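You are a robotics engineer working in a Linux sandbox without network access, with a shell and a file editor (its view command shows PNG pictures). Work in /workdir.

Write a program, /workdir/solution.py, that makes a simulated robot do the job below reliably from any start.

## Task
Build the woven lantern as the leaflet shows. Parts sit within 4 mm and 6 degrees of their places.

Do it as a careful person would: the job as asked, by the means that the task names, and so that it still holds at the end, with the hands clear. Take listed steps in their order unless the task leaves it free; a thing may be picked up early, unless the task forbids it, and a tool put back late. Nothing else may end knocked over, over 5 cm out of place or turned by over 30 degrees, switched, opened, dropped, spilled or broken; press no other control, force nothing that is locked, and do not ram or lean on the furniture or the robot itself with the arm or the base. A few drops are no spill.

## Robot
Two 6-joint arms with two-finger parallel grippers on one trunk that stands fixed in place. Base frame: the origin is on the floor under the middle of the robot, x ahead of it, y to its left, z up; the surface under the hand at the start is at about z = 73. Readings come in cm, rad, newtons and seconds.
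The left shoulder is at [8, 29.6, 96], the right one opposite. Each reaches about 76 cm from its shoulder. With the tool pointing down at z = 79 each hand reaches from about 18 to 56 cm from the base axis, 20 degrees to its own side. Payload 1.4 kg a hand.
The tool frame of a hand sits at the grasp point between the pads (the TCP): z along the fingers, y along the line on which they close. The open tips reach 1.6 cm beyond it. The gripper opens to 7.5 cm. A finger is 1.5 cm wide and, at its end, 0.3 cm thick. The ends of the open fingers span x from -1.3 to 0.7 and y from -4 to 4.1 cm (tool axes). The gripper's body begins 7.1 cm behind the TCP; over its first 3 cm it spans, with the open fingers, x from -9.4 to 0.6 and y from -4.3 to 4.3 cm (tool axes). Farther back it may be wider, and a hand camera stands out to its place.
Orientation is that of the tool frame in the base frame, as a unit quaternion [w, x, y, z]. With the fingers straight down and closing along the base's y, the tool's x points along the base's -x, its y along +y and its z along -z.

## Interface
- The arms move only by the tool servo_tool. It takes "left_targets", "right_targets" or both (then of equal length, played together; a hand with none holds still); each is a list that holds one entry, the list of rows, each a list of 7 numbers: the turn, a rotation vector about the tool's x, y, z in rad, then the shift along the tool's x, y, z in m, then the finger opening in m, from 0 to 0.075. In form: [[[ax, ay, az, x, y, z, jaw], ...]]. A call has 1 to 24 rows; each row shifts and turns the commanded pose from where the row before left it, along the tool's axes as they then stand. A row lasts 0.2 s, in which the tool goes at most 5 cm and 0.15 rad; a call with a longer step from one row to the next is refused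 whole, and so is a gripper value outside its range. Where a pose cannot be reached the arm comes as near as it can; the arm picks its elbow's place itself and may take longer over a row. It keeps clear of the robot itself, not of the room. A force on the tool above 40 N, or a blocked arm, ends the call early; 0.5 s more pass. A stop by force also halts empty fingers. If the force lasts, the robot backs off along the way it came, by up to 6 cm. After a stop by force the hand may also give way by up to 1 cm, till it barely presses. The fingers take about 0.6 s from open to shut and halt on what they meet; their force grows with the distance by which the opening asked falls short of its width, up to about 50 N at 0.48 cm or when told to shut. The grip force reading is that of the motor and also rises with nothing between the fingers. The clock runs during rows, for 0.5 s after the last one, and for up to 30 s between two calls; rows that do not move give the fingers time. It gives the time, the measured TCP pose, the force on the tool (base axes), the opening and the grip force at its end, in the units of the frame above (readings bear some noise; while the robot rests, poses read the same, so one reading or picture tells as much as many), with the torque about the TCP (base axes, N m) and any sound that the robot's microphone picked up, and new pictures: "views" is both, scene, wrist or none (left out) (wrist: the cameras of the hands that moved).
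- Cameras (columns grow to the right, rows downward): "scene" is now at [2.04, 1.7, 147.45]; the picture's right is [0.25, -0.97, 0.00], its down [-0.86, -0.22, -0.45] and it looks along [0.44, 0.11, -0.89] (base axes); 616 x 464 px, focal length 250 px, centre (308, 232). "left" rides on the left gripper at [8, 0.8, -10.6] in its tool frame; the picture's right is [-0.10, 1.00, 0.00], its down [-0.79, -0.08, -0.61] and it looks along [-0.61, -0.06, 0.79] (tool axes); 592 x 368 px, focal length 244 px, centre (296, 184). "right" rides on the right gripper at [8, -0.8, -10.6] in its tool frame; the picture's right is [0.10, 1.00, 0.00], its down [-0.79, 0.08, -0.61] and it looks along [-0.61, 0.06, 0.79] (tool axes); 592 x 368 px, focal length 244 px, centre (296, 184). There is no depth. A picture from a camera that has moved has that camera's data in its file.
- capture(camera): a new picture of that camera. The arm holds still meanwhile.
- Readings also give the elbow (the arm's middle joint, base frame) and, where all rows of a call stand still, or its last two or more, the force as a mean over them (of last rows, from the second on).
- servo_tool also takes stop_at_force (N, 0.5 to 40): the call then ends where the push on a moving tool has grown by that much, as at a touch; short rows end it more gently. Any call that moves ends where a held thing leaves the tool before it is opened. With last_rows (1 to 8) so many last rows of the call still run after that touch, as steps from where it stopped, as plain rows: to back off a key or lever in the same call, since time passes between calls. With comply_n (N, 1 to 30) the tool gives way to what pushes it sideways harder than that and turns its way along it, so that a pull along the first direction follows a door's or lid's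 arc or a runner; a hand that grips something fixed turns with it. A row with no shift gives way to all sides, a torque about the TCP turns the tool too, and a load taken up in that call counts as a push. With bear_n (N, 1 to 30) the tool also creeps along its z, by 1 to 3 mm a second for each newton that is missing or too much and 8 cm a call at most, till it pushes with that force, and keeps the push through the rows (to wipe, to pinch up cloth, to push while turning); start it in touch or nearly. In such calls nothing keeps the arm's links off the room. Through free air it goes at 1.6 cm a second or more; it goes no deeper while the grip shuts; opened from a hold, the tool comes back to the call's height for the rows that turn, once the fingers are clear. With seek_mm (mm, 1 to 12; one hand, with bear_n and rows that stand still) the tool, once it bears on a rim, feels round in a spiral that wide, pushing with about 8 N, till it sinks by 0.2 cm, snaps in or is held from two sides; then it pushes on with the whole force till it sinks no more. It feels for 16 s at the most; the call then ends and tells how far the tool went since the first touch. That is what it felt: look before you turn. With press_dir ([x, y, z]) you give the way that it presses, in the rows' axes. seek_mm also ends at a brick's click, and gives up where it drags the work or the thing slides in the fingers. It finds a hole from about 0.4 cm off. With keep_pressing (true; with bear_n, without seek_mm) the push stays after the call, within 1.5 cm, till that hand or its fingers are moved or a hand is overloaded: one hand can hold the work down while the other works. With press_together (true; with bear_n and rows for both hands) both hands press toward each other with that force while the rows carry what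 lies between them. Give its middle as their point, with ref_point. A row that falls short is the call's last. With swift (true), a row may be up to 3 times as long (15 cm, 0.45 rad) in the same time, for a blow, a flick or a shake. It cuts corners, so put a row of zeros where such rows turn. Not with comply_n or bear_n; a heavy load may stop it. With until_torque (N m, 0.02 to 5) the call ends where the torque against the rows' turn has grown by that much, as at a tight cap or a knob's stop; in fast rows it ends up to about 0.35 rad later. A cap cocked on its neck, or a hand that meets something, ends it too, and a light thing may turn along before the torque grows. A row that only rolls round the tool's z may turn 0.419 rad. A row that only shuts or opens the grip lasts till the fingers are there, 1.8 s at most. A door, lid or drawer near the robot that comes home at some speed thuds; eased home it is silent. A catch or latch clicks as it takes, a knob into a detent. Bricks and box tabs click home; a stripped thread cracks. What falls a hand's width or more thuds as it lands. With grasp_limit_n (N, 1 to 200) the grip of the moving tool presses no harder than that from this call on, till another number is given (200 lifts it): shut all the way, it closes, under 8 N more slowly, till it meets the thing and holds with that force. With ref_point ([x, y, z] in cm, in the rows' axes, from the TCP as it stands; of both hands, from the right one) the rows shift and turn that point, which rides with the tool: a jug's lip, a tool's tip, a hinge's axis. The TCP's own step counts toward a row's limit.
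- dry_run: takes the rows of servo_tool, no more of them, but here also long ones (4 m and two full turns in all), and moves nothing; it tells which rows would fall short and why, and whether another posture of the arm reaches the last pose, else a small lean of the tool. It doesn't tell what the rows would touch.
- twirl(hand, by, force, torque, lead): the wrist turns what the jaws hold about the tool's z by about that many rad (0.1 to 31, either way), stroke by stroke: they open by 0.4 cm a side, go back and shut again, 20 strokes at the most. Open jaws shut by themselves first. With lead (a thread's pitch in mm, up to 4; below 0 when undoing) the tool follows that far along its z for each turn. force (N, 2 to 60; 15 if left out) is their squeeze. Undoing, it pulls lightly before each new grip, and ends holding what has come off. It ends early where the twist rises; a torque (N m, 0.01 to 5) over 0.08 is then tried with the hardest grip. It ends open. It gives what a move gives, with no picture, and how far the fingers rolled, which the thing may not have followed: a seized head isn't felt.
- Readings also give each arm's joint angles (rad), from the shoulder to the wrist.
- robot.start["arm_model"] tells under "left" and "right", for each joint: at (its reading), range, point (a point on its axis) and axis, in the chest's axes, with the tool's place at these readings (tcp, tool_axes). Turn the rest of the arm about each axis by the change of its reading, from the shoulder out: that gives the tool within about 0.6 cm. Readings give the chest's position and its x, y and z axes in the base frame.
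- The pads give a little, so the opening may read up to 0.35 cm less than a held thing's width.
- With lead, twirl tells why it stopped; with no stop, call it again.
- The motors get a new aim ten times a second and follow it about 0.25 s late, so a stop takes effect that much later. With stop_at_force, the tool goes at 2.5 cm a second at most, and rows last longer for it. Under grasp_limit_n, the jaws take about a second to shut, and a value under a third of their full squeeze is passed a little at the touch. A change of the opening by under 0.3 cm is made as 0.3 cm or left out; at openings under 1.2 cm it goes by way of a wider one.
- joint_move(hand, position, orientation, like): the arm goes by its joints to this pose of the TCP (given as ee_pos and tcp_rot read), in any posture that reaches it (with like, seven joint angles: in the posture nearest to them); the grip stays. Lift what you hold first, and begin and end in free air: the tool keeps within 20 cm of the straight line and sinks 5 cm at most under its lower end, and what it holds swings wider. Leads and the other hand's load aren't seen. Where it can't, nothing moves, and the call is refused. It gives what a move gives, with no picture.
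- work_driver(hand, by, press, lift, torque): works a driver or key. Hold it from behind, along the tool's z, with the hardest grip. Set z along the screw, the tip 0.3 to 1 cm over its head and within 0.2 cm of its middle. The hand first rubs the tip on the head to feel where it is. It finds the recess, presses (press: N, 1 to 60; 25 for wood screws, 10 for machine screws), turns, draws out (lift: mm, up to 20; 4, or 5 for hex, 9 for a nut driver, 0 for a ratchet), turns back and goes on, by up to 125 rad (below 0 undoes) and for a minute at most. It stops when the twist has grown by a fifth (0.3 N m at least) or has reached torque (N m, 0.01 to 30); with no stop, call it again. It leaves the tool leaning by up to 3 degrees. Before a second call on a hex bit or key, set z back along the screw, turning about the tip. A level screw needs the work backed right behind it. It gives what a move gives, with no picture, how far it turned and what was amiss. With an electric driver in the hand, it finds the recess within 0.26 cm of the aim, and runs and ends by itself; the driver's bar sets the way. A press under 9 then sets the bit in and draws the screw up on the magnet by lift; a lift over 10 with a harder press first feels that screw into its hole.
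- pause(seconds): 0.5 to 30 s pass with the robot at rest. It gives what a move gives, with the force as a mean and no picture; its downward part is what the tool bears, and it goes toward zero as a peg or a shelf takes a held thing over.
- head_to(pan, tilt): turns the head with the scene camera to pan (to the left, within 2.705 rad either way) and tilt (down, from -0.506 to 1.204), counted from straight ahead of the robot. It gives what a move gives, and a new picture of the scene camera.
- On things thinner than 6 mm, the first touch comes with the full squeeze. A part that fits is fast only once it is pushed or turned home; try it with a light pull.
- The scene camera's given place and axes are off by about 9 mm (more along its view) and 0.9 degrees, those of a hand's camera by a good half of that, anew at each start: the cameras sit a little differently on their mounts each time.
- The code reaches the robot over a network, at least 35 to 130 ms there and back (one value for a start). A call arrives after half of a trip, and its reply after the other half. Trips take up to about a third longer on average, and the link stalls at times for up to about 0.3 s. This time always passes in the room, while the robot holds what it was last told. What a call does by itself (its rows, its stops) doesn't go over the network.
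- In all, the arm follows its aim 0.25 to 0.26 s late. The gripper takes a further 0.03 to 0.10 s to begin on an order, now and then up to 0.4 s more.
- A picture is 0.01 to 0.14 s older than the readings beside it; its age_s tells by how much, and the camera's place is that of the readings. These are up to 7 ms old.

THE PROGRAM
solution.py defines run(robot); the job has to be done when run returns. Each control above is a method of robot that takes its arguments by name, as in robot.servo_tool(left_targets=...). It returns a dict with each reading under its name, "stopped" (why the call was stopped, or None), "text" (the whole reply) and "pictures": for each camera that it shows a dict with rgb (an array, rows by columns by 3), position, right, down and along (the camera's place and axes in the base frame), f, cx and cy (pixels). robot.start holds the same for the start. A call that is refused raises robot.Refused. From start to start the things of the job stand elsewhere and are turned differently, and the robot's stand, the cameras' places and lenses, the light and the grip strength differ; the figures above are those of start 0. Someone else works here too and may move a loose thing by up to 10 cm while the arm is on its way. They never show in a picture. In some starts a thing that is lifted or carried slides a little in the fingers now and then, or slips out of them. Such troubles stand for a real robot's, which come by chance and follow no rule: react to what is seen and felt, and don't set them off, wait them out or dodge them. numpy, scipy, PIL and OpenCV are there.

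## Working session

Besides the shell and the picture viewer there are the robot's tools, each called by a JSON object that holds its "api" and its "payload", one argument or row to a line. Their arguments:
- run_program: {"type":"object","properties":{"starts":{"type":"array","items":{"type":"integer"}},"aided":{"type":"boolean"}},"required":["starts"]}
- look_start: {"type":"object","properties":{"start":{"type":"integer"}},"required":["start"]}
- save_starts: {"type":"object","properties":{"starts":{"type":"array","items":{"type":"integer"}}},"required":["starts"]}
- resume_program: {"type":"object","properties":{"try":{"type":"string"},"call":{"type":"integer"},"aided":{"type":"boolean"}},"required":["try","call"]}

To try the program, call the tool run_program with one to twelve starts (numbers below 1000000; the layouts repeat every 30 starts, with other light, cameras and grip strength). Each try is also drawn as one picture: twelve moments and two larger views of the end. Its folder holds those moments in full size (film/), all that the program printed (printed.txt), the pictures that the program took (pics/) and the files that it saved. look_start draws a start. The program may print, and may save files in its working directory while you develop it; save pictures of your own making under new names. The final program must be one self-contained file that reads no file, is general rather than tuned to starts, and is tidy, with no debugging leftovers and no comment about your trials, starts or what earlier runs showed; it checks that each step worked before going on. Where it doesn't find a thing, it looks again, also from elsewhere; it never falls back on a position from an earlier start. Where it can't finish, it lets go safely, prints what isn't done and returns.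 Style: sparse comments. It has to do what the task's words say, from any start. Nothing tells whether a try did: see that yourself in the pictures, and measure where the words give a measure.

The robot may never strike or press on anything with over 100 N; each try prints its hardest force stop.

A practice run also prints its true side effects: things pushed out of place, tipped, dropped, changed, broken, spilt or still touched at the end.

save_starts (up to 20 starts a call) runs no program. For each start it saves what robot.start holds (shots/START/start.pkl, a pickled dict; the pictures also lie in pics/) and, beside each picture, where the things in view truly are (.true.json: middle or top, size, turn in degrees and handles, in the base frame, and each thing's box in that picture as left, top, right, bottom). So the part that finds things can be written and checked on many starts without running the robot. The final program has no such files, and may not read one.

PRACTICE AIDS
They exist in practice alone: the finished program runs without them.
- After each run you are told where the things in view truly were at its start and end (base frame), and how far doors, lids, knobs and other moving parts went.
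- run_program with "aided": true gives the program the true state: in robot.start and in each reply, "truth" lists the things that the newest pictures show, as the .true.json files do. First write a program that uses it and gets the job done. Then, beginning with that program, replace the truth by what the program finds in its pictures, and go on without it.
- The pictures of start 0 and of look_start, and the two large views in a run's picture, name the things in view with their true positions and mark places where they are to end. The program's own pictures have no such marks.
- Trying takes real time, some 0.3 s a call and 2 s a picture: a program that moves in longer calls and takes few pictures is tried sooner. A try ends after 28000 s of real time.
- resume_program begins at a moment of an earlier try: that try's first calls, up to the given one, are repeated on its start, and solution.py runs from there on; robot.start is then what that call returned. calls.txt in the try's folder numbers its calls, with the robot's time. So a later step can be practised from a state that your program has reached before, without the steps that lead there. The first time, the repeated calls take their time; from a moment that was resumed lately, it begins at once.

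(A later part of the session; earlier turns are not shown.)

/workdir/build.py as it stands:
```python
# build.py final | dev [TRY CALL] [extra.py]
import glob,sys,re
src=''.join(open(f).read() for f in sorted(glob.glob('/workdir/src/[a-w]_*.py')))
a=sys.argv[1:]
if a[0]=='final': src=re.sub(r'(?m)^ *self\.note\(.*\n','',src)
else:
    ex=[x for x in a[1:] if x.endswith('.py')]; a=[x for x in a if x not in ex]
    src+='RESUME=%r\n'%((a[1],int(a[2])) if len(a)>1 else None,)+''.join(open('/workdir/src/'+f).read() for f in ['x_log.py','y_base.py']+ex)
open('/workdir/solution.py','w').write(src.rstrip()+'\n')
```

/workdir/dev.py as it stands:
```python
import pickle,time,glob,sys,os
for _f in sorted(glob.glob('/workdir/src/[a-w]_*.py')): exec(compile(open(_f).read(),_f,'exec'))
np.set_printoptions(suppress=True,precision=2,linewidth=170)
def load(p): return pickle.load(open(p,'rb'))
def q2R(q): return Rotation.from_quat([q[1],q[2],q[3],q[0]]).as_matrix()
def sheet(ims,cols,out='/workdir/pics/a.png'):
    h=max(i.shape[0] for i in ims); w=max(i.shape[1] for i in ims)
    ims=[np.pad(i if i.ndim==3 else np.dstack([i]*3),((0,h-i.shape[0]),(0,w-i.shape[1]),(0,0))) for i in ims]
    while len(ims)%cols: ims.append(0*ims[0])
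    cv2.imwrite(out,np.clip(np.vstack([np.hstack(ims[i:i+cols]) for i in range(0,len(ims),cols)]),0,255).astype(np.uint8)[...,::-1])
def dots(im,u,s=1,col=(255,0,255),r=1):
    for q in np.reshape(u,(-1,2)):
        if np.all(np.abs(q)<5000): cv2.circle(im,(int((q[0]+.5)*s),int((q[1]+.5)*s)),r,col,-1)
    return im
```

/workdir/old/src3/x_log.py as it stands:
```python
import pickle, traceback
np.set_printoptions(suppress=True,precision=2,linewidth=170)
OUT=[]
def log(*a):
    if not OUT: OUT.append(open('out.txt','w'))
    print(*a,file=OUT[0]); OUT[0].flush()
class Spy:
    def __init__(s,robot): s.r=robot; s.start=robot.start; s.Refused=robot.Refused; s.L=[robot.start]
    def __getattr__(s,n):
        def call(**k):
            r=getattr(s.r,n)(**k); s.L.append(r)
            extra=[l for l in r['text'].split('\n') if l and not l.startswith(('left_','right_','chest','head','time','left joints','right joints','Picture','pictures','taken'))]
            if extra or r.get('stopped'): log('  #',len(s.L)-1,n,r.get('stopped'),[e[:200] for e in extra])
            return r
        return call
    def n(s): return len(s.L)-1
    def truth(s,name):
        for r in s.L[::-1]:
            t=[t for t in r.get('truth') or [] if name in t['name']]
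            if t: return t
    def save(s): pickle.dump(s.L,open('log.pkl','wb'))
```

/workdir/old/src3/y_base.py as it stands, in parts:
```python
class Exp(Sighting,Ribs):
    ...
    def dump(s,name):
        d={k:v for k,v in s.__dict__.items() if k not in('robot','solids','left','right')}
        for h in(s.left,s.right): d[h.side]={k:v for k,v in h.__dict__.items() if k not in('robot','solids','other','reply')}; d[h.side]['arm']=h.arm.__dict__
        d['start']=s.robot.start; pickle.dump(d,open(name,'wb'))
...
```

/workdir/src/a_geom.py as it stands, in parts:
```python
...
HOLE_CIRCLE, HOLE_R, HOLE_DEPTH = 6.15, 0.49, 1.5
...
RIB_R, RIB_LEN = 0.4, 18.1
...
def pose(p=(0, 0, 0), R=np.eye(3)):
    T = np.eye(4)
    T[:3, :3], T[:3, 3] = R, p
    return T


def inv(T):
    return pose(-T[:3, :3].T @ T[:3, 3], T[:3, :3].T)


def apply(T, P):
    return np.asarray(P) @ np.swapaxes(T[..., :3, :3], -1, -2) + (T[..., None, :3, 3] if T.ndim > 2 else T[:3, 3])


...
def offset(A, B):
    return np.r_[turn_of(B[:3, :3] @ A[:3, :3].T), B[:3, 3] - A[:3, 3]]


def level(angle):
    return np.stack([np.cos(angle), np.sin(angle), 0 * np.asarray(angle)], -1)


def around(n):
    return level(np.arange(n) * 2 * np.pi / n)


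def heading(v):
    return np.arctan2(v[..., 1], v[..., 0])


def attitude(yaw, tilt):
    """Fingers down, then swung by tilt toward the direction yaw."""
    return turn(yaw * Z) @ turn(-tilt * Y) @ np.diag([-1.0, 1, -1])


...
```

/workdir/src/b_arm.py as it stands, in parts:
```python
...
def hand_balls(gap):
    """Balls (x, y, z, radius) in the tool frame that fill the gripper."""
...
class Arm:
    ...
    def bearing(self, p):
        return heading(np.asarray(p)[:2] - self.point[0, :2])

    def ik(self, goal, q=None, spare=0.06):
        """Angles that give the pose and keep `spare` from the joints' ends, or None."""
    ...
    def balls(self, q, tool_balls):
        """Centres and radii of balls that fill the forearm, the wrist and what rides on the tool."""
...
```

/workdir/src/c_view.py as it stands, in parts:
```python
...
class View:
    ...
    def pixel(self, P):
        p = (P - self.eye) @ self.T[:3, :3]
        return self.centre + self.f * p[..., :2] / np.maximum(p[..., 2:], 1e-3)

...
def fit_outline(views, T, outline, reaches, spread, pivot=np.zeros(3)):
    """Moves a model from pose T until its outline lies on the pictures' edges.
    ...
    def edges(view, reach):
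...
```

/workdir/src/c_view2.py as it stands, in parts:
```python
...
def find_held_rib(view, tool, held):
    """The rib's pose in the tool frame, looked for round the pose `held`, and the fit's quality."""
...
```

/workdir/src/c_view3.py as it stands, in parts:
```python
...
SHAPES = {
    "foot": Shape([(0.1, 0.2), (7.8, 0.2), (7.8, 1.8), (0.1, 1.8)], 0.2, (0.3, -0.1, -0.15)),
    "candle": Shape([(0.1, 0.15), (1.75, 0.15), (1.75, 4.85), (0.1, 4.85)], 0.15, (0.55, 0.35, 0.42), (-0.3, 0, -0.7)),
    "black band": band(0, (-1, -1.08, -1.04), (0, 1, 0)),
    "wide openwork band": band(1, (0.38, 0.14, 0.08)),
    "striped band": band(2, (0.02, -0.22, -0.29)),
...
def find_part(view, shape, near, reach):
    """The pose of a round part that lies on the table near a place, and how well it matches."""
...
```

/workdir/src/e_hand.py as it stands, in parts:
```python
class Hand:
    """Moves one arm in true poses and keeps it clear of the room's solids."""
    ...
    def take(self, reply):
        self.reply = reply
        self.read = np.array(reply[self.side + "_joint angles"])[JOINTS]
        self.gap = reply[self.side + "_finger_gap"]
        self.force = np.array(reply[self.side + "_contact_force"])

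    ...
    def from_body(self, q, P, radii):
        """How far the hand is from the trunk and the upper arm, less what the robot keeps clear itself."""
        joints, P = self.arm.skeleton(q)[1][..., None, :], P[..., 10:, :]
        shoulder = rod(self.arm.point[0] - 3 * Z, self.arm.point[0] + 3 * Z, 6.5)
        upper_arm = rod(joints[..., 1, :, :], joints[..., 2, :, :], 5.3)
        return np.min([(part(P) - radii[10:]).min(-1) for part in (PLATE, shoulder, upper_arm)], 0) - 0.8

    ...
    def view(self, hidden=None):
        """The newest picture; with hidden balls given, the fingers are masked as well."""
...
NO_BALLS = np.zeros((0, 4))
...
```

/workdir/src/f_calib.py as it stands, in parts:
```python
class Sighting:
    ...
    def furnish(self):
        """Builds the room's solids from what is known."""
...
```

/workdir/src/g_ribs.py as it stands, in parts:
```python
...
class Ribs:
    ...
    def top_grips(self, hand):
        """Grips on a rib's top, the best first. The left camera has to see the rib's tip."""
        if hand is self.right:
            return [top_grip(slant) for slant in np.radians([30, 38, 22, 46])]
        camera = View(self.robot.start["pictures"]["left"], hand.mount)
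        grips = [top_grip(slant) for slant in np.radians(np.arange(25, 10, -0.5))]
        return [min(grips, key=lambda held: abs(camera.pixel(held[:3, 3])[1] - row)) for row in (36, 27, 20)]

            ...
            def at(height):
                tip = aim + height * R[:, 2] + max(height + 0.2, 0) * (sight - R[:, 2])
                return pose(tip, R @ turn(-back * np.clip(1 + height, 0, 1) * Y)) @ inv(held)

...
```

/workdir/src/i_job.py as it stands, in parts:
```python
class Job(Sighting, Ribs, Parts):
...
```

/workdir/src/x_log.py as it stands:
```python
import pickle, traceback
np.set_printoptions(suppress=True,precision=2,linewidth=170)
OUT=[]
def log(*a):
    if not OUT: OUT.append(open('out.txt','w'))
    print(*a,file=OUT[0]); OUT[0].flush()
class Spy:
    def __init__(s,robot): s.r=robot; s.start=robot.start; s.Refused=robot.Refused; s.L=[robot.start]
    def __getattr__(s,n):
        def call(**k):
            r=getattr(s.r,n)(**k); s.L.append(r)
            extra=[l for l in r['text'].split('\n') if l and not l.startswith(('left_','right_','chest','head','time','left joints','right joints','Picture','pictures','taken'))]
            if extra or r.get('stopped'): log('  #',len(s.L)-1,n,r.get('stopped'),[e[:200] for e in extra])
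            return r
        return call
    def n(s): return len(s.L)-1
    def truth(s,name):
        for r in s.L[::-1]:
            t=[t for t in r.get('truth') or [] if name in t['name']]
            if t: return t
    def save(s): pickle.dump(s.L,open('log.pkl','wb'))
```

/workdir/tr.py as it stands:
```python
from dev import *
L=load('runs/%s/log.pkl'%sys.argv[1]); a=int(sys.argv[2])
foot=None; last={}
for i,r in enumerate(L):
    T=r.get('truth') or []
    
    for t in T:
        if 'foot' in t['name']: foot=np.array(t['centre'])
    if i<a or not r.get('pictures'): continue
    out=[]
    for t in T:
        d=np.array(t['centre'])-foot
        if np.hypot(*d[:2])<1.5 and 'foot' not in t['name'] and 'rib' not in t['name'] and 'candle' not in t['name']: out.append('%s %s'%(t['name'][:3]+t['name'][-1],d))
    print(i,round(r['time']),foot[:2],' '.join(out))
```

```bash
cd /workdir && cat > rp.py <<'E'
from dev import *
class Stub:
    class Refused(Exception): pass
class Run:
    def __init__(s,name):
        s.L=load('/workdir/runs/%s/log.pkl'%name); s.S=load('/workdir/runs/%s/states.pkl'%name); s.name=name
        s.lines=open('/workdir/runs/%s/out.txt'%name).read().split('\n')
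    def calls(s,word): return [int(l.split()[0]) for l in s.lines if len(l.split())>1 and l.split()[0].isdigit() and l.split(None,1)[1].startswith(word)]
    def job(s,n,state=None):
        r=Stub(); r.start=s.L[0]; J=Job(r); J.note=lambda *a: print('   ',*a)
        k=max(k for k in s.S if k<=n) if state is None else state
        d=pickle.loads(s.S[k])
        for h in J.hands:
            e=d.pop(h.side); h.arm.__dict__.update(e.pop('arm')); h.__dict__.update(e); h.take(s.L[n])
        J.__dict__.update(d)
        if k: J.furnish()
        return J
    def truth(s,n,name):
        for r in s.L[n::-1]:
            t=[t for t in r.get('truth') or [] if name in t['name']]
            if t: return t
E
cat > t13.py <<'E'
from rp import *
R=Run('020_start4')
for n in R.calls('over'):
    J=R.job(n); v=J.left.view()
    T,inf,q=fit_outline([v],J.foot,foot_outline,(6,4,3,2,2),[0.03]*3+[1]*3)
    hole=int([l for l in R.lines if l.startswith('%d over'%n)][0].split()[2])
    e=apply(T,HOLE_CIRCLE*around(8)[hole])-apply(J.foot,HOLE_CIRCLE*around(8)[hole])
    print(n,hole,offset(J.foot,T)*[57,57,57,1,1,1],e,round(q,2),np.sqrt(np.diag(np.linalg.inv(inf)))[3:])
E
python3 t13.py
```

```text
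52 0 [ 1.11  0.73 -0.01  0.02 -0.03 -0.11] [ 0.02 -0.03 -0.19] 0.97 [0.05 0.05 0.06]
84 7 [ 0.08  1.14 -0.13  0.17  0.14 -0.22] [ 0.16  0.13 -0.31] 0.9 [0.03 0.07 0.06]
94 7 [-0.04  1.02  0.03  0.18  0.22 -0.21] [ 0.18  0.22 -0.28] 0.89 [0.03 0.06 0.05]
130 1 [ 0.84  0.75 -0.04  0.03  0.11 -0.18] [ 0.03  0.11 -0.18] 0.88 [0.02 0.03 0.04]
165 6 [ 0.81  0.15  0.25  0.07 -0.16 -0.14] [ 0.1  -0.16 -0.23] 0.79 [0.03 0.03 0.04]
201 2 [-0.44  1.17 -0.1   0.03  0.31 -0.18] [ 0.04  0.31 -0.24] 0.72 [0.03 0.03 0.04]
234 5 [-0.    0.36 -0.02  0.11  0.12 -0.15] [ 0.11  0.12 -0.12] 0.76 [0.01 0.01 0.03]
268 3 [ 0.16  0.38 -0.05  0.06  0.19 -0.13] [ 0.06  0.2  -0.09] 0.67 [0.01 0.01 0.03]
301 4 [-0.23 -0.19  0.08  0.09 -0.18 -0.15] [ 0.09 -0.19 -0.18] 0.58 [0.01 0.01 0.03]
313 4 [ 0.13 -0.36  0.1   0.09 -0.16 -0.08] [ 0.09 -0.17 -0.12] 0.5 [0.01 0.01 0.03]
325 4 [ 0.22 -0.27  0.05  0.04 -0.18 -0.15] [ 0.04 -0.19 -0.18] 0.52 [0.01 0.01 0.03]
337 4 [ 0.11 -0.2   0.09  0.11 -0.16 -0.14] [ 0.11 -0.17 -0.16] 0.5 [0.01 0.01 0.03]
349 4 [ 0.08 -0.32  0.04  0.08 -0.22 -0.07] [ 0.08 -0.22 -0.1 ] 0.5 [0.01 0.01 0.03]
356 4 [-0.01 -0.17  0.12  0.11 -0.18 -0.13] [ 0.1  -0.19 -0.15] 0.52 [0.01 0.01 0.03]
395 4 [-0.28 -0.23  0.07  0.06 -0.19 -0.16] [ 0.06 -0.2  -0.19] 0.56 [0.01 0.01 0.03]
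408 4 [-0.27 -0.33  0.27  0.07 -0.12 -0.15] [ 0.07 -0.15 -0.19] 0.53 [0.01 0.01 0.03]
```

```bash
cd /workdir && cat > t13.py <<'E'
from rp import *
R=Run('020_start4')
for n in (301,408,422,438):
    print(n,[(t['centre'],t['tilt'],t['foot_top_z']) for t in R.truth(n,'rib')])
ims=[]
for n in (165,268,301,408):
    J=R.job(n); v=J.left.view(); h=J.left
    held=h.top_grips(h)[0] if 0 else J.top_grips(h)[0]
    held,sure=find_held_rib(v,h.T,held)
    im=cv2.resize(v.rgb,None,fx=2,fy=2,interpolation=cv2.INTER_CUBIC)
    dots(im,v.pixel(apply(h.T@held,np.array([0*Z,RIB_LEN*Z]))),2,r=2)
    ims.append(im[:640,330:930])
sheet(ims,4)
E
python3 t13.py
```

```text
301 [([48.5, 12.9, 82.5], 13, [73.6, 91.4]), ([43.3, 9.0, 82.5], 167, [73.5, 91.4]), ([47.2, 16.7, 82.5], 168, [73.5, 91.5]), ([46.6, 9.9, 82.5], 167, [73.5, 91.4]), ([38.4, 13.5, 84.6], 167, [75.7, 93.6]), ([41.0, 17.0, 82.5], 167, [73.6, 91.4]), ([40.7, 10.3, 82.5], 167, [73.5, 91.4]), ([44.0, 18.1, 82.5], 167, [73.5, 91.4])]
408 [([48.4, 12.8, 82.5], 13, [73.6, 91.4]), ([43.3, 9.0, 82.5], 167, [73.5, 91.4]), ([47.0, 16.9, 82.5], 167, [73.6, 91.4]), ([46.6, 9.9, 82.5], 167, [73.5, 91.4]), ([38.6, 13.6, 84.8], 167, [75.9, 93.7]), ([41.0, 17.0, 82.5], 167, [73.6, 91.4]), ([40.7, 10.3, 82.5], 167, [73.5, 91.4]), ([43.7, 18.1, 82.5], 167, [73.5, 91.4])]
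422 [([48.4, 12.8, 82.5], 13, [73.6, 91.4]), ([43.3, 9.0, 82.5], 167, [73.5, 91.4]), ([47.0, 16.9, 82.5], 167, [73.6, 91.4]), ([46.6, 9.9, 82.5], 167, [73.5, 91.4]), ([39.3, 13.6, 82.5], 168, [73.6, 91.4]), ([40.9, 17.0, 82.5], 167, [73.6, 91.4]), ([40.7, 10.3, 82.5], 167, [73.5, 91.4]), ([43.7, 18.1, 82.5], 167, [73.5, 91.4])]
438 [([48.4, 12.8, 82.5], 13, [73.6, 91.4]), ([43.3, 9.0, 82.5], 167, [73.5, 91.4]), ([47.0, 16.9, 82.5], 167, [73.6, 91.4]), ([46.6, 9.9, 82.5], 167, [73.5, 91.4]), ([39.3, 13.6, 82.5], 168, [73.6, 91.4]), ([40.9, 17.0, 82.5], 167, [73.6, 91.4]), ([40.7, 10.3, 82.5], 167, [73.5, 91.4]), ([43.7, 18.1, 82.5], 167, [73.5, 91.4])]
```

View /workdir/pics/a.png

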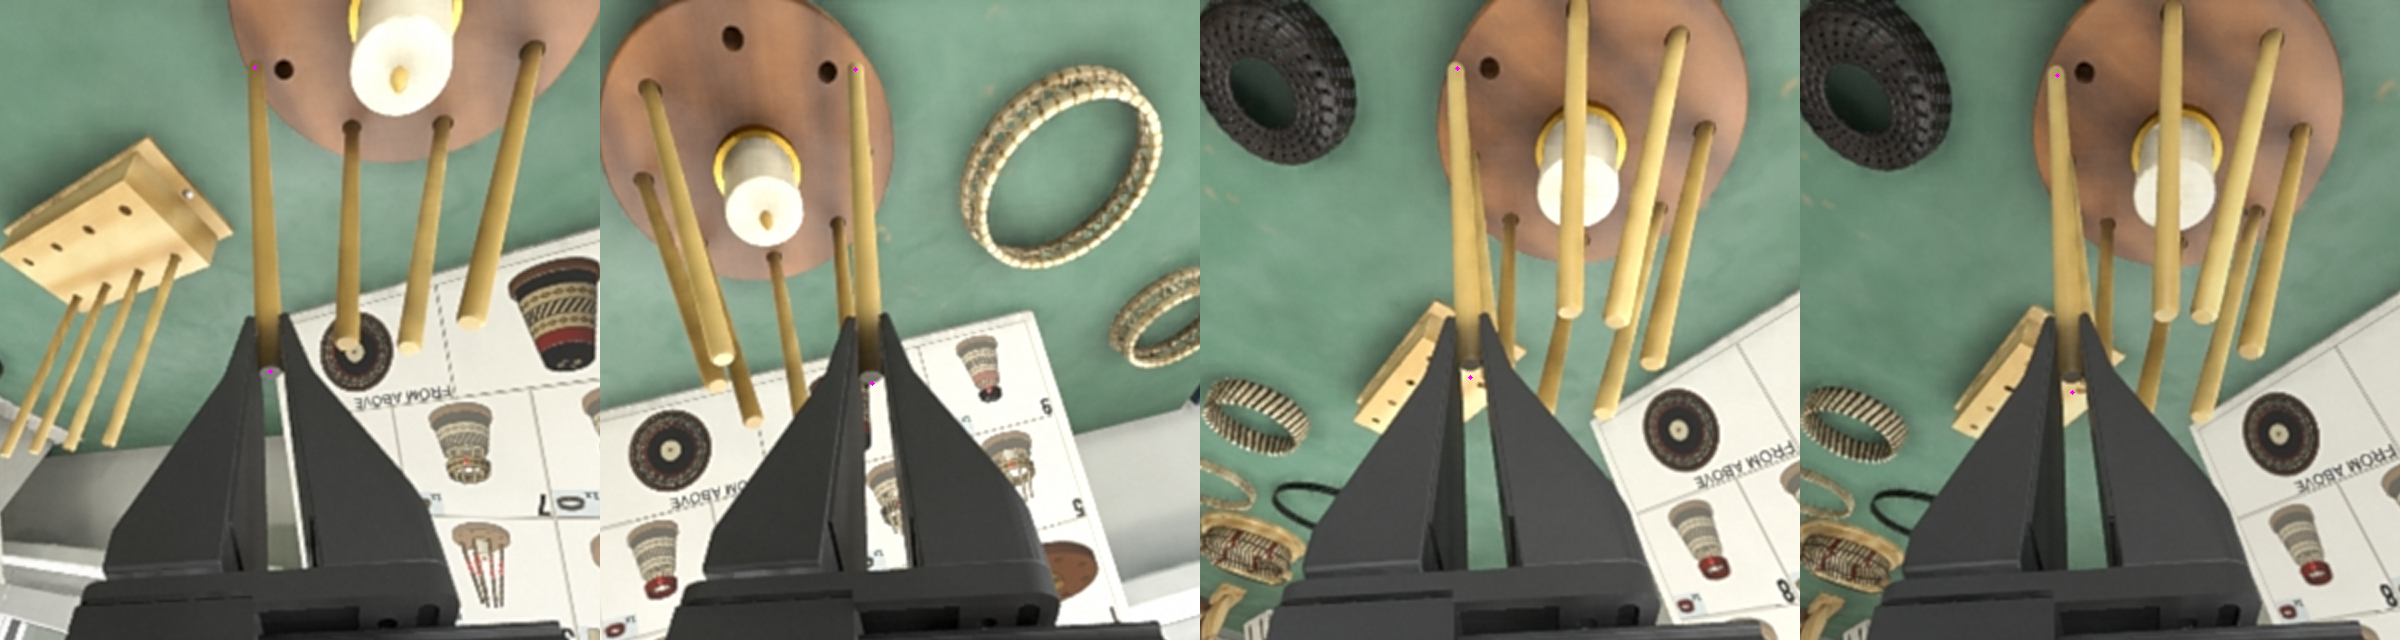

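```bash
cd /workdir && cat > tr2.py <<'E'
from rp import *
R=Run(sys.argv[1]); last={}
for i,r in enumerate(R.L):
    T=r.get('truth') or []
    for t in T:
        if 'foot' in t['name']: foot=np.array(t['centre']); yaw=np.radians(t['yaw'])
    out=[]
    for t in T:
        d=np.array(t['centre'])-foot
        if 'rib' in t['name'] and 4<np.hypot(*d[:2])<5.5 and abs(d[2]-8)<0.3:
            a=heading(d)-yaw; k=int(np.round(a/(np.pi/4)))%8; o=level(yaw+k*np.pi/4)
            e=np.round([d@o-4.84,d@np.cross(Z,o)],2)
            if k not in last or np.abs(e-last[k]).max()>0.02: out.append('%d:%s'%(k,e)); last[k]=e
    if out: print(i,foot[:2],' '.join(out),[l[:40] for l in R.lines if l.startswith('%d '%i)][:1])
E
python3 tr2.py 020_start4
```

```text
64 [43.9 13.6] 4:[ 0.07 -0.14] ['64    in -1.31 -1.33 [-0.02  0.02 -0.  ]']
65 [43.9 13.6] 4:[ 0.17 -0.14] ['65    in -1.56 -1.51 [ 0.07 -0.03  0.01]']
68 [43.9 13.6] 4:[-0.03 -0.15] ['68    top [-0.05  0.09 -0.01]']
69 [43.9 13.6] 4:[-0.23 -0.16] []
92 [43.9 13.5] 4:[-0.23 -0.06] []
106 [43.9 13.6] 4:[-0.23 -0.16] 3:[ 0.12 -0.02] ['106    in -1.52 -1.5 [-0.01  0.   -0.  ]']
107 [43.9 13.5] 4:[-0.23 -0.06] 3:[0.04 0.04] ['107    in -1.77 -1.59 [ 0.01 -0.07  0.01']
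109 [43.9 13.5] 3:[-0.1   0.04] ['109    top [-0.1   0.01 -0.02]']
110 [43.9 13.5] 3:[-0.24  0.03] []
141 [43.9 13.5] 5:[ 0.05 -0.1 ] ['141    in -1.48 -1.21 [0.01 0.07 0.01] 1']
142 [43.9 13.5] 5:[ 0.12 -0.02] ['142    in -1.73 -1.49 [-0.    0.04  0.  ']
145 [43.9 13.5] 5:[-0.02 -0.03] ['145    top [-0.09 -0.12 -0.03]']
146 [43.9 13.5] 5:[-0.16 -0.04] ['146    top [-0.04 -0.01 -0.01]']
173 [43.9 13.5] 3:[-0.31  0.1 ] ['173    in -0.56 -0.44 [ 0.03 -0.04  0.01']
178 [43.9 13.5] 2:[0.06 0.06] ['178    in -1.81 -1.56 [ 0.05 -0.04  0.01']
179 [43.9 13.5] 2:[0.16 0.06] ['179    in -2.06 -1.68 [ 0.02 -0.04  0.01']
181 [43.9 13.5] 2:[-0.04  0.05] ['181    top [ 0.04  0.14 -0.03]']
182 [43.9 13.5] 5:[-0.24  0.03] ['182    top [-0.03  0.   -0.  ]']
183 [43.9 13.5] 2:[-0.33 -0.16] []
184 [43.9 13.5] 2:[-0.32 -0.26] ['184 stands 6 [-0.32  0.32 -0.05] 1.81513']
210 [43.9 13.5] 4:[-0.24  0.04] ['210    in -0.87 -0.77 [-0.1   0.04  0.  ']
212 [43.9 13.5] 6:[ 0.17 -0.04] ['212    in -1.37 -1.16 [-0.04  0.06  0.01']
215 [43.9 13.5] 6:[ 0.07 -0.04] ['215    top [ 0.04 -0.11 -0.02]']
216 [43.9 13.5] 6:[-0.24  0.04] []
217 [43.9 13.5] 6:[-0.24  0.14] ['217 stands 2 [-0.36 -0.17 -0.05] 1.93878']
242 [43.9 13.5] 5:[-0.17  0.1 ] ['242    in -0.87 -0.69 [-0.14 -0.03  0.02']
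244 [43.9 13.5] 1:[-0.03  0.11] ['244    in -1.37 -1.1 [-0.14 -0.04  0.02]']
245 [43.9 13.5] 6:[-0.25  0.24] ['245    in -1.62 -1.31 [-0.14 -0.1   0.03']
247 [43.9 13.5] 1:[-0.17  0.1 ] ['247    top [ 0.12  0.05 -0.02]']
248 [43.9 13.5] 2:[-0.33 -0.16] ['248    top [-0.01  0.02 -0.  ]']
249 [43.9 13.5] 1:[-0.31  0.1 ] []
274 [43.9 13.5] 2:[-0.32 -0.26] ['274    in -0.39 -0.24 [-0.17  0.08  0.03']
278 [43.9 13.5] 7:[ 0.05 -0.1 ] ['278    in -1.39 -1.19 [-0.13  0.11  0.03']
279 [43.9 13.5] 4:[-0.23 -0.06] 5:[-0.25  0.17] 3:[-0.31 -0.05] 1:[-0.25  0.17] ['279    in -1.64 -1.35 [-0.14  0.11  0.03']
280 [43.9 13.5] 4:[-0.22 -0.26] 2:[-0.31 -0.36] 5:[-0.17  0.1 ] 3:[-0.29 -0.33] 1:[-0.32  0.24] ['280    top [ 0.37 -0.32 -0.09]']
281 [43.9 13.5] 4:[-0.21 -0.36] 3:[-0.36 -0.4 ] 7:[-0.02 -0.17] ['281    top [ 0.12 -0.16 -0.04]']
282 [43.9 13.5] 5:[-0.25  0.17] 7:[-0.09 -0.11] 6:[-0.24  0.14] ['282    top [ 0.04 -0.02 -0.01]']
283 [43.9 13.5] 7:[-0.3  -0.19] []
309 [43.9 13.5] 6:[-0.25  0.24] ['309    in -0.81 -0.68 [-0.16  0.24  0.03']
310 [43.9 13.5] 4:[-0.31 -0.36] 0:[-0.04  0.05] ['310    in -1.06 -0.98 [-0.06  0.06  0.01']
319 [43.9 13.5] 4:[-0.31 -0.46] ['319    in -0.24 -0.19 [-0.07  0.04  0.01']
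329 [43.9 13.5] 5:[-0.32  0.24] ['329    in 0.26 0.27 [-0.04 -0.03  0.01] ']
330 [43.9 13.5] 5:[-0.25  0.31] ['330    in 0.01 0.07 [-0.05 -0.04  0.01] ']
334 [43.9 13.5] 0:[0.06 0.06] ['334    in -0.99 -0.88 [-0.13  0.07  0.02']
345 [43.9 13.5] 0:[-0.04  0.05] ['345    in -0.74 -0.71 [-0.18  0.06  0.03']
349 [43.9 13.5] 6:[-0.25  0.34] ['349 over 4 0.69 [ 0.07 -0.18 -0.  ] 0.92']
361 [43.9 13.5] 5:[-0.33  0.38] ['361    in 0.18 0.22 [-0.15  0.08  0.03] ']
363 [43.9 13.5] 5:[-0.26  0.45] ['363    in 0.18 0.23 [-0.09  0.05  0.02] ']
366 [43.9 13.5] 0:[-0.14  0.15] ['366    in -0.57 -0.75 [-0.2   0.14  0.04']
367 [43.9 13.5] 0:[-0.04  0.15] ['367    in -0.82 -0.92 [-0.12  0.11  0.02']
368 [43.9 13.5] 0:[-0.14  0.15] ['368    in -1.07 -0.92 [ 0.03 -0.11 -0.01']
369 [43.9 13.5] 0:[-0.04  0.15] []
404 [43.9 13.5] 0:[-0.04  0.05] ['404    in -1.0 -0.73 [-0.13  0.08  0.02]']
405 [43.9 13.5] 0:[0.06 0.06] ['405    in -1.25 -0.88 [-0.09  0.07  0.02']
408 [43.9 13.5] 6:[-0.26  0.44] ['408 over 4 0.53 [-0.13 -0.09 -0.  ] 1.0 ']
416 [43.9 13.5] 0:[-0.04  0.05] ['416    in -1.02 -0.7 [-0.12  0.05  0.02]']
418 [43.9 13.5] 7:[-0.23 -0.11] ['418    in -1.52 -1.02 [ 0.01 -0.02 -0.  ']
420 [43.9 13.5] 0:[-0.14  0.15] ['420    top [ 0.11 -0.01 -0.02]']
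421 [43.9 13.5] 0:[-0.24  0.14] []
448 [43.9 13.5] 7:[-0.37 -0.12] []
508 [43.9 13.5] 5:[-0.33  0.38] []
509 [43.9 13.5] 5:[-0.25  0.31] []
```

```bash
cd /workdir && ls -l --time-style=full-iso runs/020_start4 | cut -c30-; ls runs/020_start4/pics | wc -l; ls -l --time-style=full-iso runs/020_start4/pics | awk '{print $7,$9}' | grep png | awk 'NR%8==2' | cut -c1-8,19-; cat > t13.py <<'E'
from rp import *
R=Run('020_start4')
ims=[R.L[n]['pictures']['left']['rgb'] for n in (437,438,479,480,510,511,525,526,422)]
sheet(ims,3)
E
python3 t13.py
```

```text
2046 1970-01-01 00:00:00.000000000 +0000 calls.txt
4096 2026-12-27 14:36:58.303192820 +0000 film
9293 1970-01-01 00:00:00.000000000 +0000 film.png
7470 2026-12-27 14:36:16.599194692 +0000 log.pkl
6390 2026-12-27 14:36:07.587195097 +0000 out.txt
2288 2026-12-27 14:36:07.579169098 +0000 pics
  22 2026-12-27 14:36:07.587195097 +0000 printed.txt
7294 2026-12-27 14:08:36.884883866 +0000 solution.py
9311 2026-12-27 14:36:16.611875006 +0000 states.pkl
240
00:00:00 000_right.png
00:00:00 013_left.png
00:00:00 030_right.png
00:00:00 069_left.png
00:00:00 139_right.png
00:00:00 198_left.png
00:00:00 263_left.png
00:00:00 326_left.png
00:00:00 394_left.png
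00:00:00 442_left.png
00:00:00 485_left.png
00:00:00 503_right.png
00:00:00 524_left.png
00:00:00 550_left.png
00:00:00 566_left.png
```

View /workdir/pics/a.png

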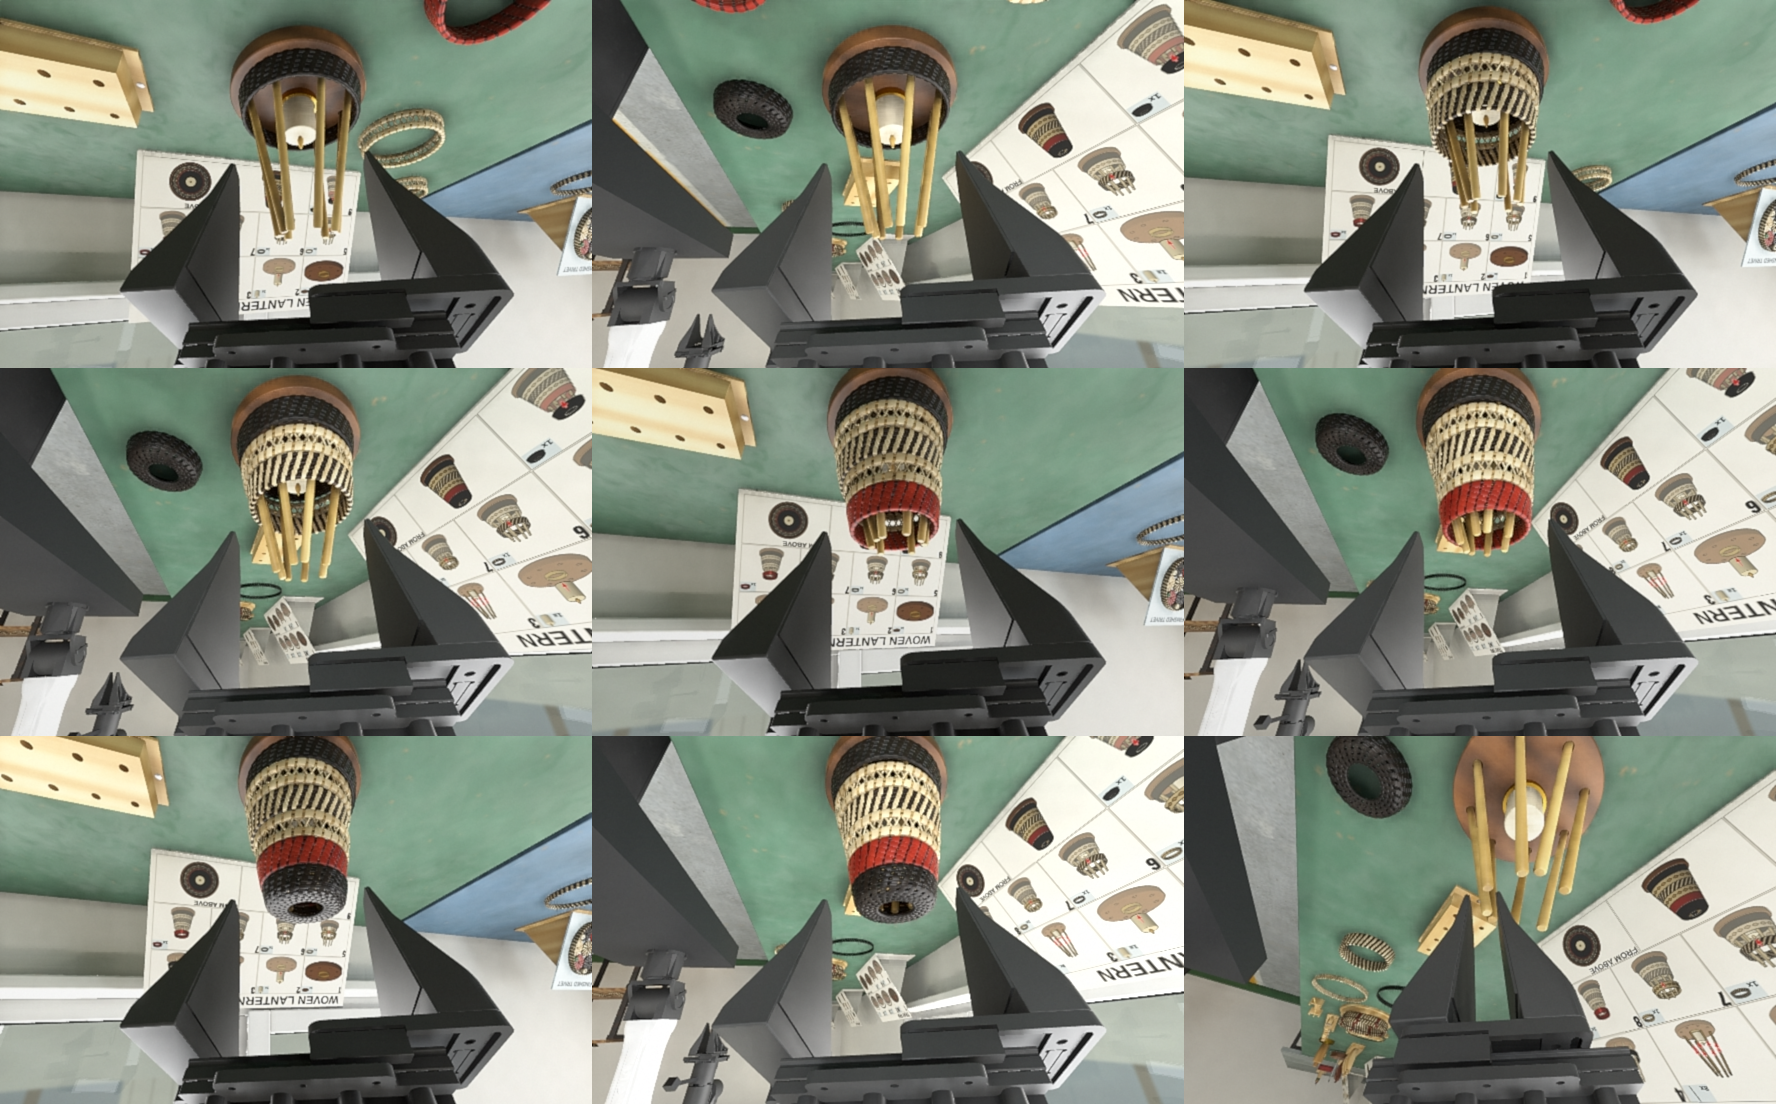

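```bash
cd /workdir
cat fake.py | head -60; cat > t13.py <<'E'
from rp import *
R=Run('020_start4')
t=np.array([r.get('time',np.nan) for r in R.L]); d=np.diff(t)
print([(i+1,round(float(x),1)) for i,x in enumerate(d) if x>3 and (100<i<150 or i>422 and i<480 or i<47)])
print(np.nansum(d[d<1.2]),np.sum(d<1.2),np.nansum(d[(d>=1.2)&(d<3)]),np.nansum(d[d>=3]),np.sum(d>=3))
R=Run('020_start8')
J=R.job(10); v=J.left.view(NO_BALLS); print(J.at['candle'][:3,3], J.left.T, v.eye)
im=cv2.resize(np.nan_to_num(v.rgb),None,fx=2,fy=2)
T,s=find_part(v,SHAPES['candle'],J.at['candle'],4); print(T[:3,3],s)
dots(im,v.pixel(apply(T,SHAPES['candle'].edges(v.eye-T[:3,3])[0])),2)
sheet([im],1)
for n in range(10,19):
    J=R.job(n); h=J.left; print(n,h.T[:3,3],h.T[:3,2],(h.T@h.mount)[:3,3],h.read,h.from_body(h.q,*h.arm.balls(h.q,hand_balls(h.gap))))
E
python3 t13.py
```

```text
# kinematic dry run of the whole job on true layouts
import sys
from dev import *
import dev
A=load('lays.pkl'); G=dev.__dict__
LEAF=load('leaf.pkl')
class Rb:
    Refused=KeyError
def trial(s,verbose=False,edit=None):
    rb=Rb(); rb.start=load(f'shots/{s}/start.pkl'); a=A[s]; ev=[]; worst=[9]
    def note(self,*x):
        if verbose: print(*x)
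        if x[0]=='TROUBLE': ev.append('!%s'%x[2])
        if x[0]=='set down': ev.append('ferry-%s-%s(%d,%d)'%(x[1][0],x[2][:4],*x[3][:2]))
        if x[0]=='offer': ev.append('H')
        if x[0]=='slide': ev.append('%.1f'%x[2])
        if x[0]=='over' and x[2]<0.5: ev.append('tight%.1f'%x[2])
        if x[0]=='pick' and (abs(x[6]-20)>15): ev.append('%s:t%d'%(x[2][:4],x[6]))
    Job.note=note
    def play(self,aims,jaw=None,**k):
        if jaw is not None: self.jaw=jaw; self.gap={0:.6,3.2:2.5}.get(jaw,jaw)
        if len(aims): self.read=self.aim=np.array(aims[-1])
    Hand.play=play; Hand.view=lambda s,h=None:None
    G['find_part']=lambda v,sh,T,r:(T,1); G['find_held_part']=lambda v,sh,T:(T,1); G['find_standing_rib']=lambda v,T,r=0:(T,2)
    G['find_held_rib']=lambda v,t,h:(h,1); G['find_hole']=lambda v,h:(h,1); G['find_offered_rib']=lambda v,T:(T,2); G['fit_outline']=lambda v,T,*x:(T,0,1)
    def cal(self,hand,marks,doubt):
        n=0
        for T,_,views in marks:
            for v in views: n+=not self.look_at(hand,T[:3,3],*v)
        if n: ev.append('nolook%d'%n)
        hand.calibrated=True; return [m[0] for m in marks]
    Job.calibrate_hand=cal
    def bear(self):
        for h in self.hands: h.park()
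        self.foot=pose([*a['foot']['centre'][:2],75],turn(np.radians(a['foot']['yaw'])*Z)); self.rack=pose([*a['ribs'].mean(0),RACK_TOP]); self.leaflet=LEAF[s]
        self.at={n:pose([*(a[n]['centre'][:2] if n in a else (26,68)),73]) for n in list(SHAPES)[1:]}
        if edit: edit(self)
        self.furnish()
        self.calibrate_hand(self.left,[(self.foot,0,((0, 0, 17), (0.7, 0.35, 14), (0, 0.6, 16), (-0.7, 0.35, 14))),(self.rack,0,((0, 0.3, 20), (0.5, 0.6, 19)))],0)
    Job.get_bearings=bear
    def rec(self): raise SystemError
    Job.recover=rec
    t=time.time(); J=Job(rb)
    try: J.build()
    except SystemError: ev.append('FAIL holes=%d placed=%d'%(len(J.holes),len(J.placed)))
    out=' '.join(ev)
    for k in range(8,1,-1): out=out.replace('H '*k,'H%d '%k)
    print(s,out,'%ds'%(time.time()-t),flush=True); return J
if __name__=='__main__':
    for s in sys.argv[1:]: trial(int(s.strip('v')),'v' in s)
[(1, 3.9), (2, 3.2), (4, 13.9), (8, 3.4), (9, 3.5), (10, 10.8), (12, 4.4), (13, 4.1), (14, 3.1), (15, 3.1), (16, 5.4), (17, 3.7), (21, 5.2), (26, 4.6), (27, 4.9), (47, 3.3), (112, 5.5), (113, 5.9), (119, 6.4), (121, 4.2), (128, 4.8), (129, 6.0), (149, 5.7), (150, 6.2), (429, 4.5), (438, 3.8), (439, 8.8), (445, 3.7), (451, 3.8), (452, 20.5), (453, 3.2), (454, 6.6), (465, 4.5), (466, 7.2), (472, 4.0), (480, 3.8)]
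209.09999999999957 260 284.3000000000004 504.6 93
[18.56 12.63 73.  ] [[-0.59  0.81 -0.06 18.64]
 [ 0.8   0.59  0.08 12.48]
 [ 0.1   0.   -0.99 93.96]
 [ 0.    0.    0.    1.  ]] [ 15.05  18.51 105.84]
[18.6  11.02 70.5 ] 0.8401163816452026
10 [18.64 12.48 93.96] [-0.06  0.08 -0.99] [ 15.05  18.51 105.84] [ 0.98  0.02  1.97  1.2   1.58 -0.02] 3.1524517330901523
11 [18.91 10.36 79.44] [-0.54  0.19 -0.82] [18.65 10.79 93.23] [0.77 0.75 1.86 1.05 1.34 0.36] 2.400235275610709
12 [18.86 10.35 79.63] [-0.54  0.19 -0.82] [18.63 10.75 93.42] [0.78 0.75 1.85 1.06 1.34 0.36] 2.252558938761675
13 [18.86 10.35 79.63] [-0.54  0.19 -0.82] [18.63 10.75 93.42] [0.78 0.75 1.85 1.06 1.34 0.36] 2.252558938761675
14 [18.86 10.35 79.63] [-0.54  0.19 -0.82] [18.63 10.75 93.42] [0.78 0.75 1.85 1.06 1.34 0.36] 2.252558938761675
15 [18.86 10.35 79.63] [-0.54  0.19 -0.82] [18.63 10.75 93.42] [0.78 0.75 1.85 1.06 1.34 0.36] 2.252558938761675
16 [18.83 10.38 79.66] [-0.54  0.19 -0.82] [18.62 10.75 93.45] [0.78 0.75 1.85 1.06 1.34 0.36] 2.2170192688491497
17 [18.83 10.38 79.66] [-0.54  0.19 -0.82] [18.62 10.75 93.45] [0.78 0.75 1.85 1.06 1.34 0.36] 2.2170192688491497
18 [18.83 10.38 79.66] [-0.54  0.19 -0.82] [18.62 10.75 93.45] [0.78 0.75 1.85 1.06 1.34 0.36] 2.2170192688491497
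```

View /workdir/pics/a.png

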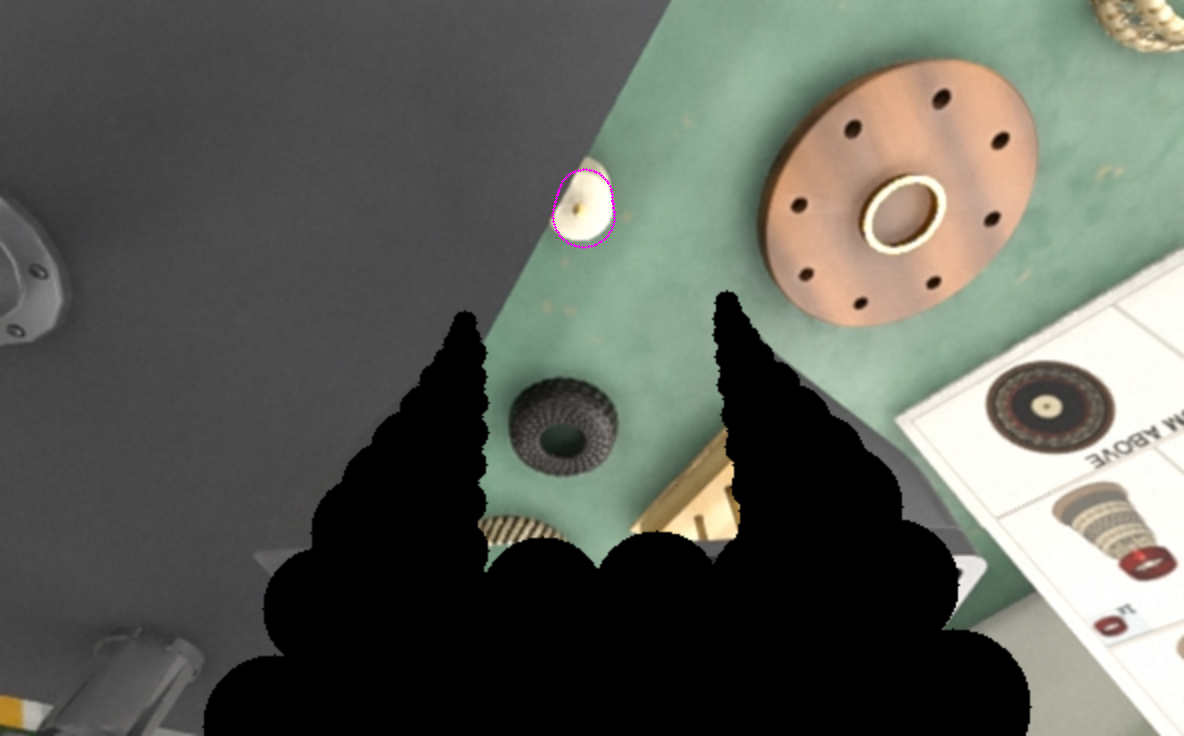

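```bash
cd /workdir && cat > src/z_probe.py <<'E'
def run(robot):
    h=Hand(robot,'left',{}); rng=np.random.default_rng(1); out=[]; T0=h.T
    while len(out)<330:
        k=len(out)%3
        if k<2: p=np.array([31,rng.uniform(-8,62),rng.uniform(76,86) if k else rng.uniform(76,100)]); d=-20*X
        else:
            a=rng.uniform(-1.3,1.3); p=np.array([6,29.6,rng.uniform(78,104)])+30*level(a); d=-22*level(a)
        R=attitude(h.arm.bearing(p+0.6*d)+rng.uniform(-1.7,1.7),rng.uniform(-0.7,0.8)); jaw=rng.choice([0.5,3,6.2,7.5])
        A,B=pose(p,R),pose(p+d,R)
        q=h.arm.ik(A)
        if q is None or h.arm.ik(pose(p+0.5*d,R),q) is None or h.from_body(q,*h.arm.balls(q,hand_balls(jaw)))<3: continue
        M=pose([34,p[1]/2+12,92],R)
        rows=[[*map(float,offset(pose(),inv(a)@b)*[1,1,1,.01,.01,.01]),jaw/100] for a,b in ((T0,M),(M,A),(A,B))]
        try: t=robot.dry_run(left_targets=[rows])['text']
        except robot.Refused as e: t='REF '+str(e)
        out.append((A,d,jaw,t))
    pickle.dump((robot.start,out),open('probe.pkl','wb'))
E
python3 build.py dev z_probe.py
```

```text
(no output)
```

{"api": "run_program", "payload": {
  "starts": [8],
  "aided": true
}}

```text
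start 8: the program ran to its end; ended at 20 s after 330 calls; force stops 0; side effects: none; picture: runs/021_start8/film.png
truly, at the start (base frame, cm): drilled lantern foot middle [35.2, 22.2, 74.5], turned 162.0 degrees; battery candle middle [17.9, 13.0, 76.3], turned 82.0 degrees; cane rib middle [40.5, 3.3, 82.5], turned 90.0 degrees; cane rib middle [40.5, -0.9, 82.5], turned 90.0 degrees; cane rib middle [40.5, -5.1, 82.5], turned 90.0 degrees; cane rib middle [40.5, -9.3, 82.5], turned 90.0 degrees; cane rib middle [45.5, 3.3, 82.5], turned 90.0 degrees; cane rib middle [45.5, -0.9, 82.5], turned 90.0 degrees; cane rib middle [45.5, -5.1, 82.5], turned 90.0 degrees; cane rib middle [45.5, -9.3, 82.5], turned 90.0 degrees; black lantern band middle [33.1, 60.5, 74.5], turned 15.0 degrees; wide openwork band middle [38.7, 41.8, 74.5], turned 101.0 degrees; striped lantern band middle [30.3, -22.2, 74.5], turned 91.0 degrees; narrow openwork band middle [53.0, 61.3, 74.5], turned 154.0 degrees; red lantern band middle [22.3, 39.1, 74.5], turned -178.0 degrees; black lantern crown middle [26.3, -4.2, 74.3], turned -54.0 degrees
truly, at the end (base frame, cm): drilled lantern foot middle [35.2, 22.2, 74.5], turned 162.0 degrees; battery candle middle [17.9, 13.0, 76.3], turned 82.0 degrees; cane rib middle [40.5, 3.3, 82.5], turned 90.0 degrees; cane rib middle [40.5, -0.9, 82.5], turned 90.0 degrees; cane rib middle [40.5, -5.1, 82.5], turned 90.0 degrees; cane rib middle [40.5, -9.3, 82.5], turned 90.0 degrees; cane rib middle [45.5, 3.3, 82.5], turned 90.0 degrees; cane rib middle [45.5, -0.9, 82.5], turned 90.0 degrees; cane rib middle [45.5, -5.1, 82.5], turned 90.0 degrees; cane rib middle [45.5, -9.3, 82.5], turned 90.0 degrees; black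 lantern band middle [33.1, 60.5, 74.5], turned 15.0 degrees; wide openwork band middle [38.7, 41.8, 74.5], turned 101.0 degrees; striped lantern band middle [30.3, -22.2, 74.5], turned 91.0 degrees; narrow openwork band middle [53.0, 61.3, 74.5], turned 154.0 degrees; red lantern band middle [22.3, 39.1, 74.5], turned -178.0 degrees; black lantern crown middle [26.3, -4.2, 74.3], turned -54.0 degrees
```

```bash
cd /workdir; cat > t14.py <<'E'
from dev import *
st,out=load('runs/021_start8/probe.pkl')
for o in out[:8]: print(o[0][:3,3],repr(o[3][:420]))
E
python3 t14.py
```

```text
[31.   21.63 95.86] "left hand would fall short: row 3 (row 3: the arm would meet the robot's body; short by 0.6 cm and 0.0 rad; no clear posture reaches the last pose from here; it does with the tool turned by [-0.157, 0.192, -0.035] rad about the base axes)"
[31.   13.22 80.53] "left hand would fall short: row 3 (row 3: the arm would meet the robot's body; short by 16.1 cm and 0.0 rad; no clear posture reaches the last pose from here)"
[27.52  8.69 84.82] "left hand would fall short: row 3 (row 3: the arm would meet the robot's body; short by 8.4 cm and 0.0 rad; no clear posture reaches the last pose from here)"
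[31.   60.65 99.08] 'every row is in reach'
[31.   11.38 77.61] "left hand would fall short: row 3 (row 3: the arm would meet the robot's body; short by 9.9 cm and 0.0 rad; no clear posture reaches the last pose from here)"
[34.47 39.07 98.19] 'left hand would fall short: row 3 (row 3: joint 4 at its end (1 is at the shoulder); short by 1.0 cm and 0.0 rad; no clear posture reaches the last pose from here; it does with the tool turned by [-0.157, 0.209, 0.0] rad about the base axes)'
[31.   51.68 90.23] 'every row is in reach'
[31.   27.66 81.11] "left hand would fall short: row 3 (row 3: the arm would meet the robot's body; short by 9.0 cm and 0.0 rad; no clear posture reaches the last pose from here)"
```

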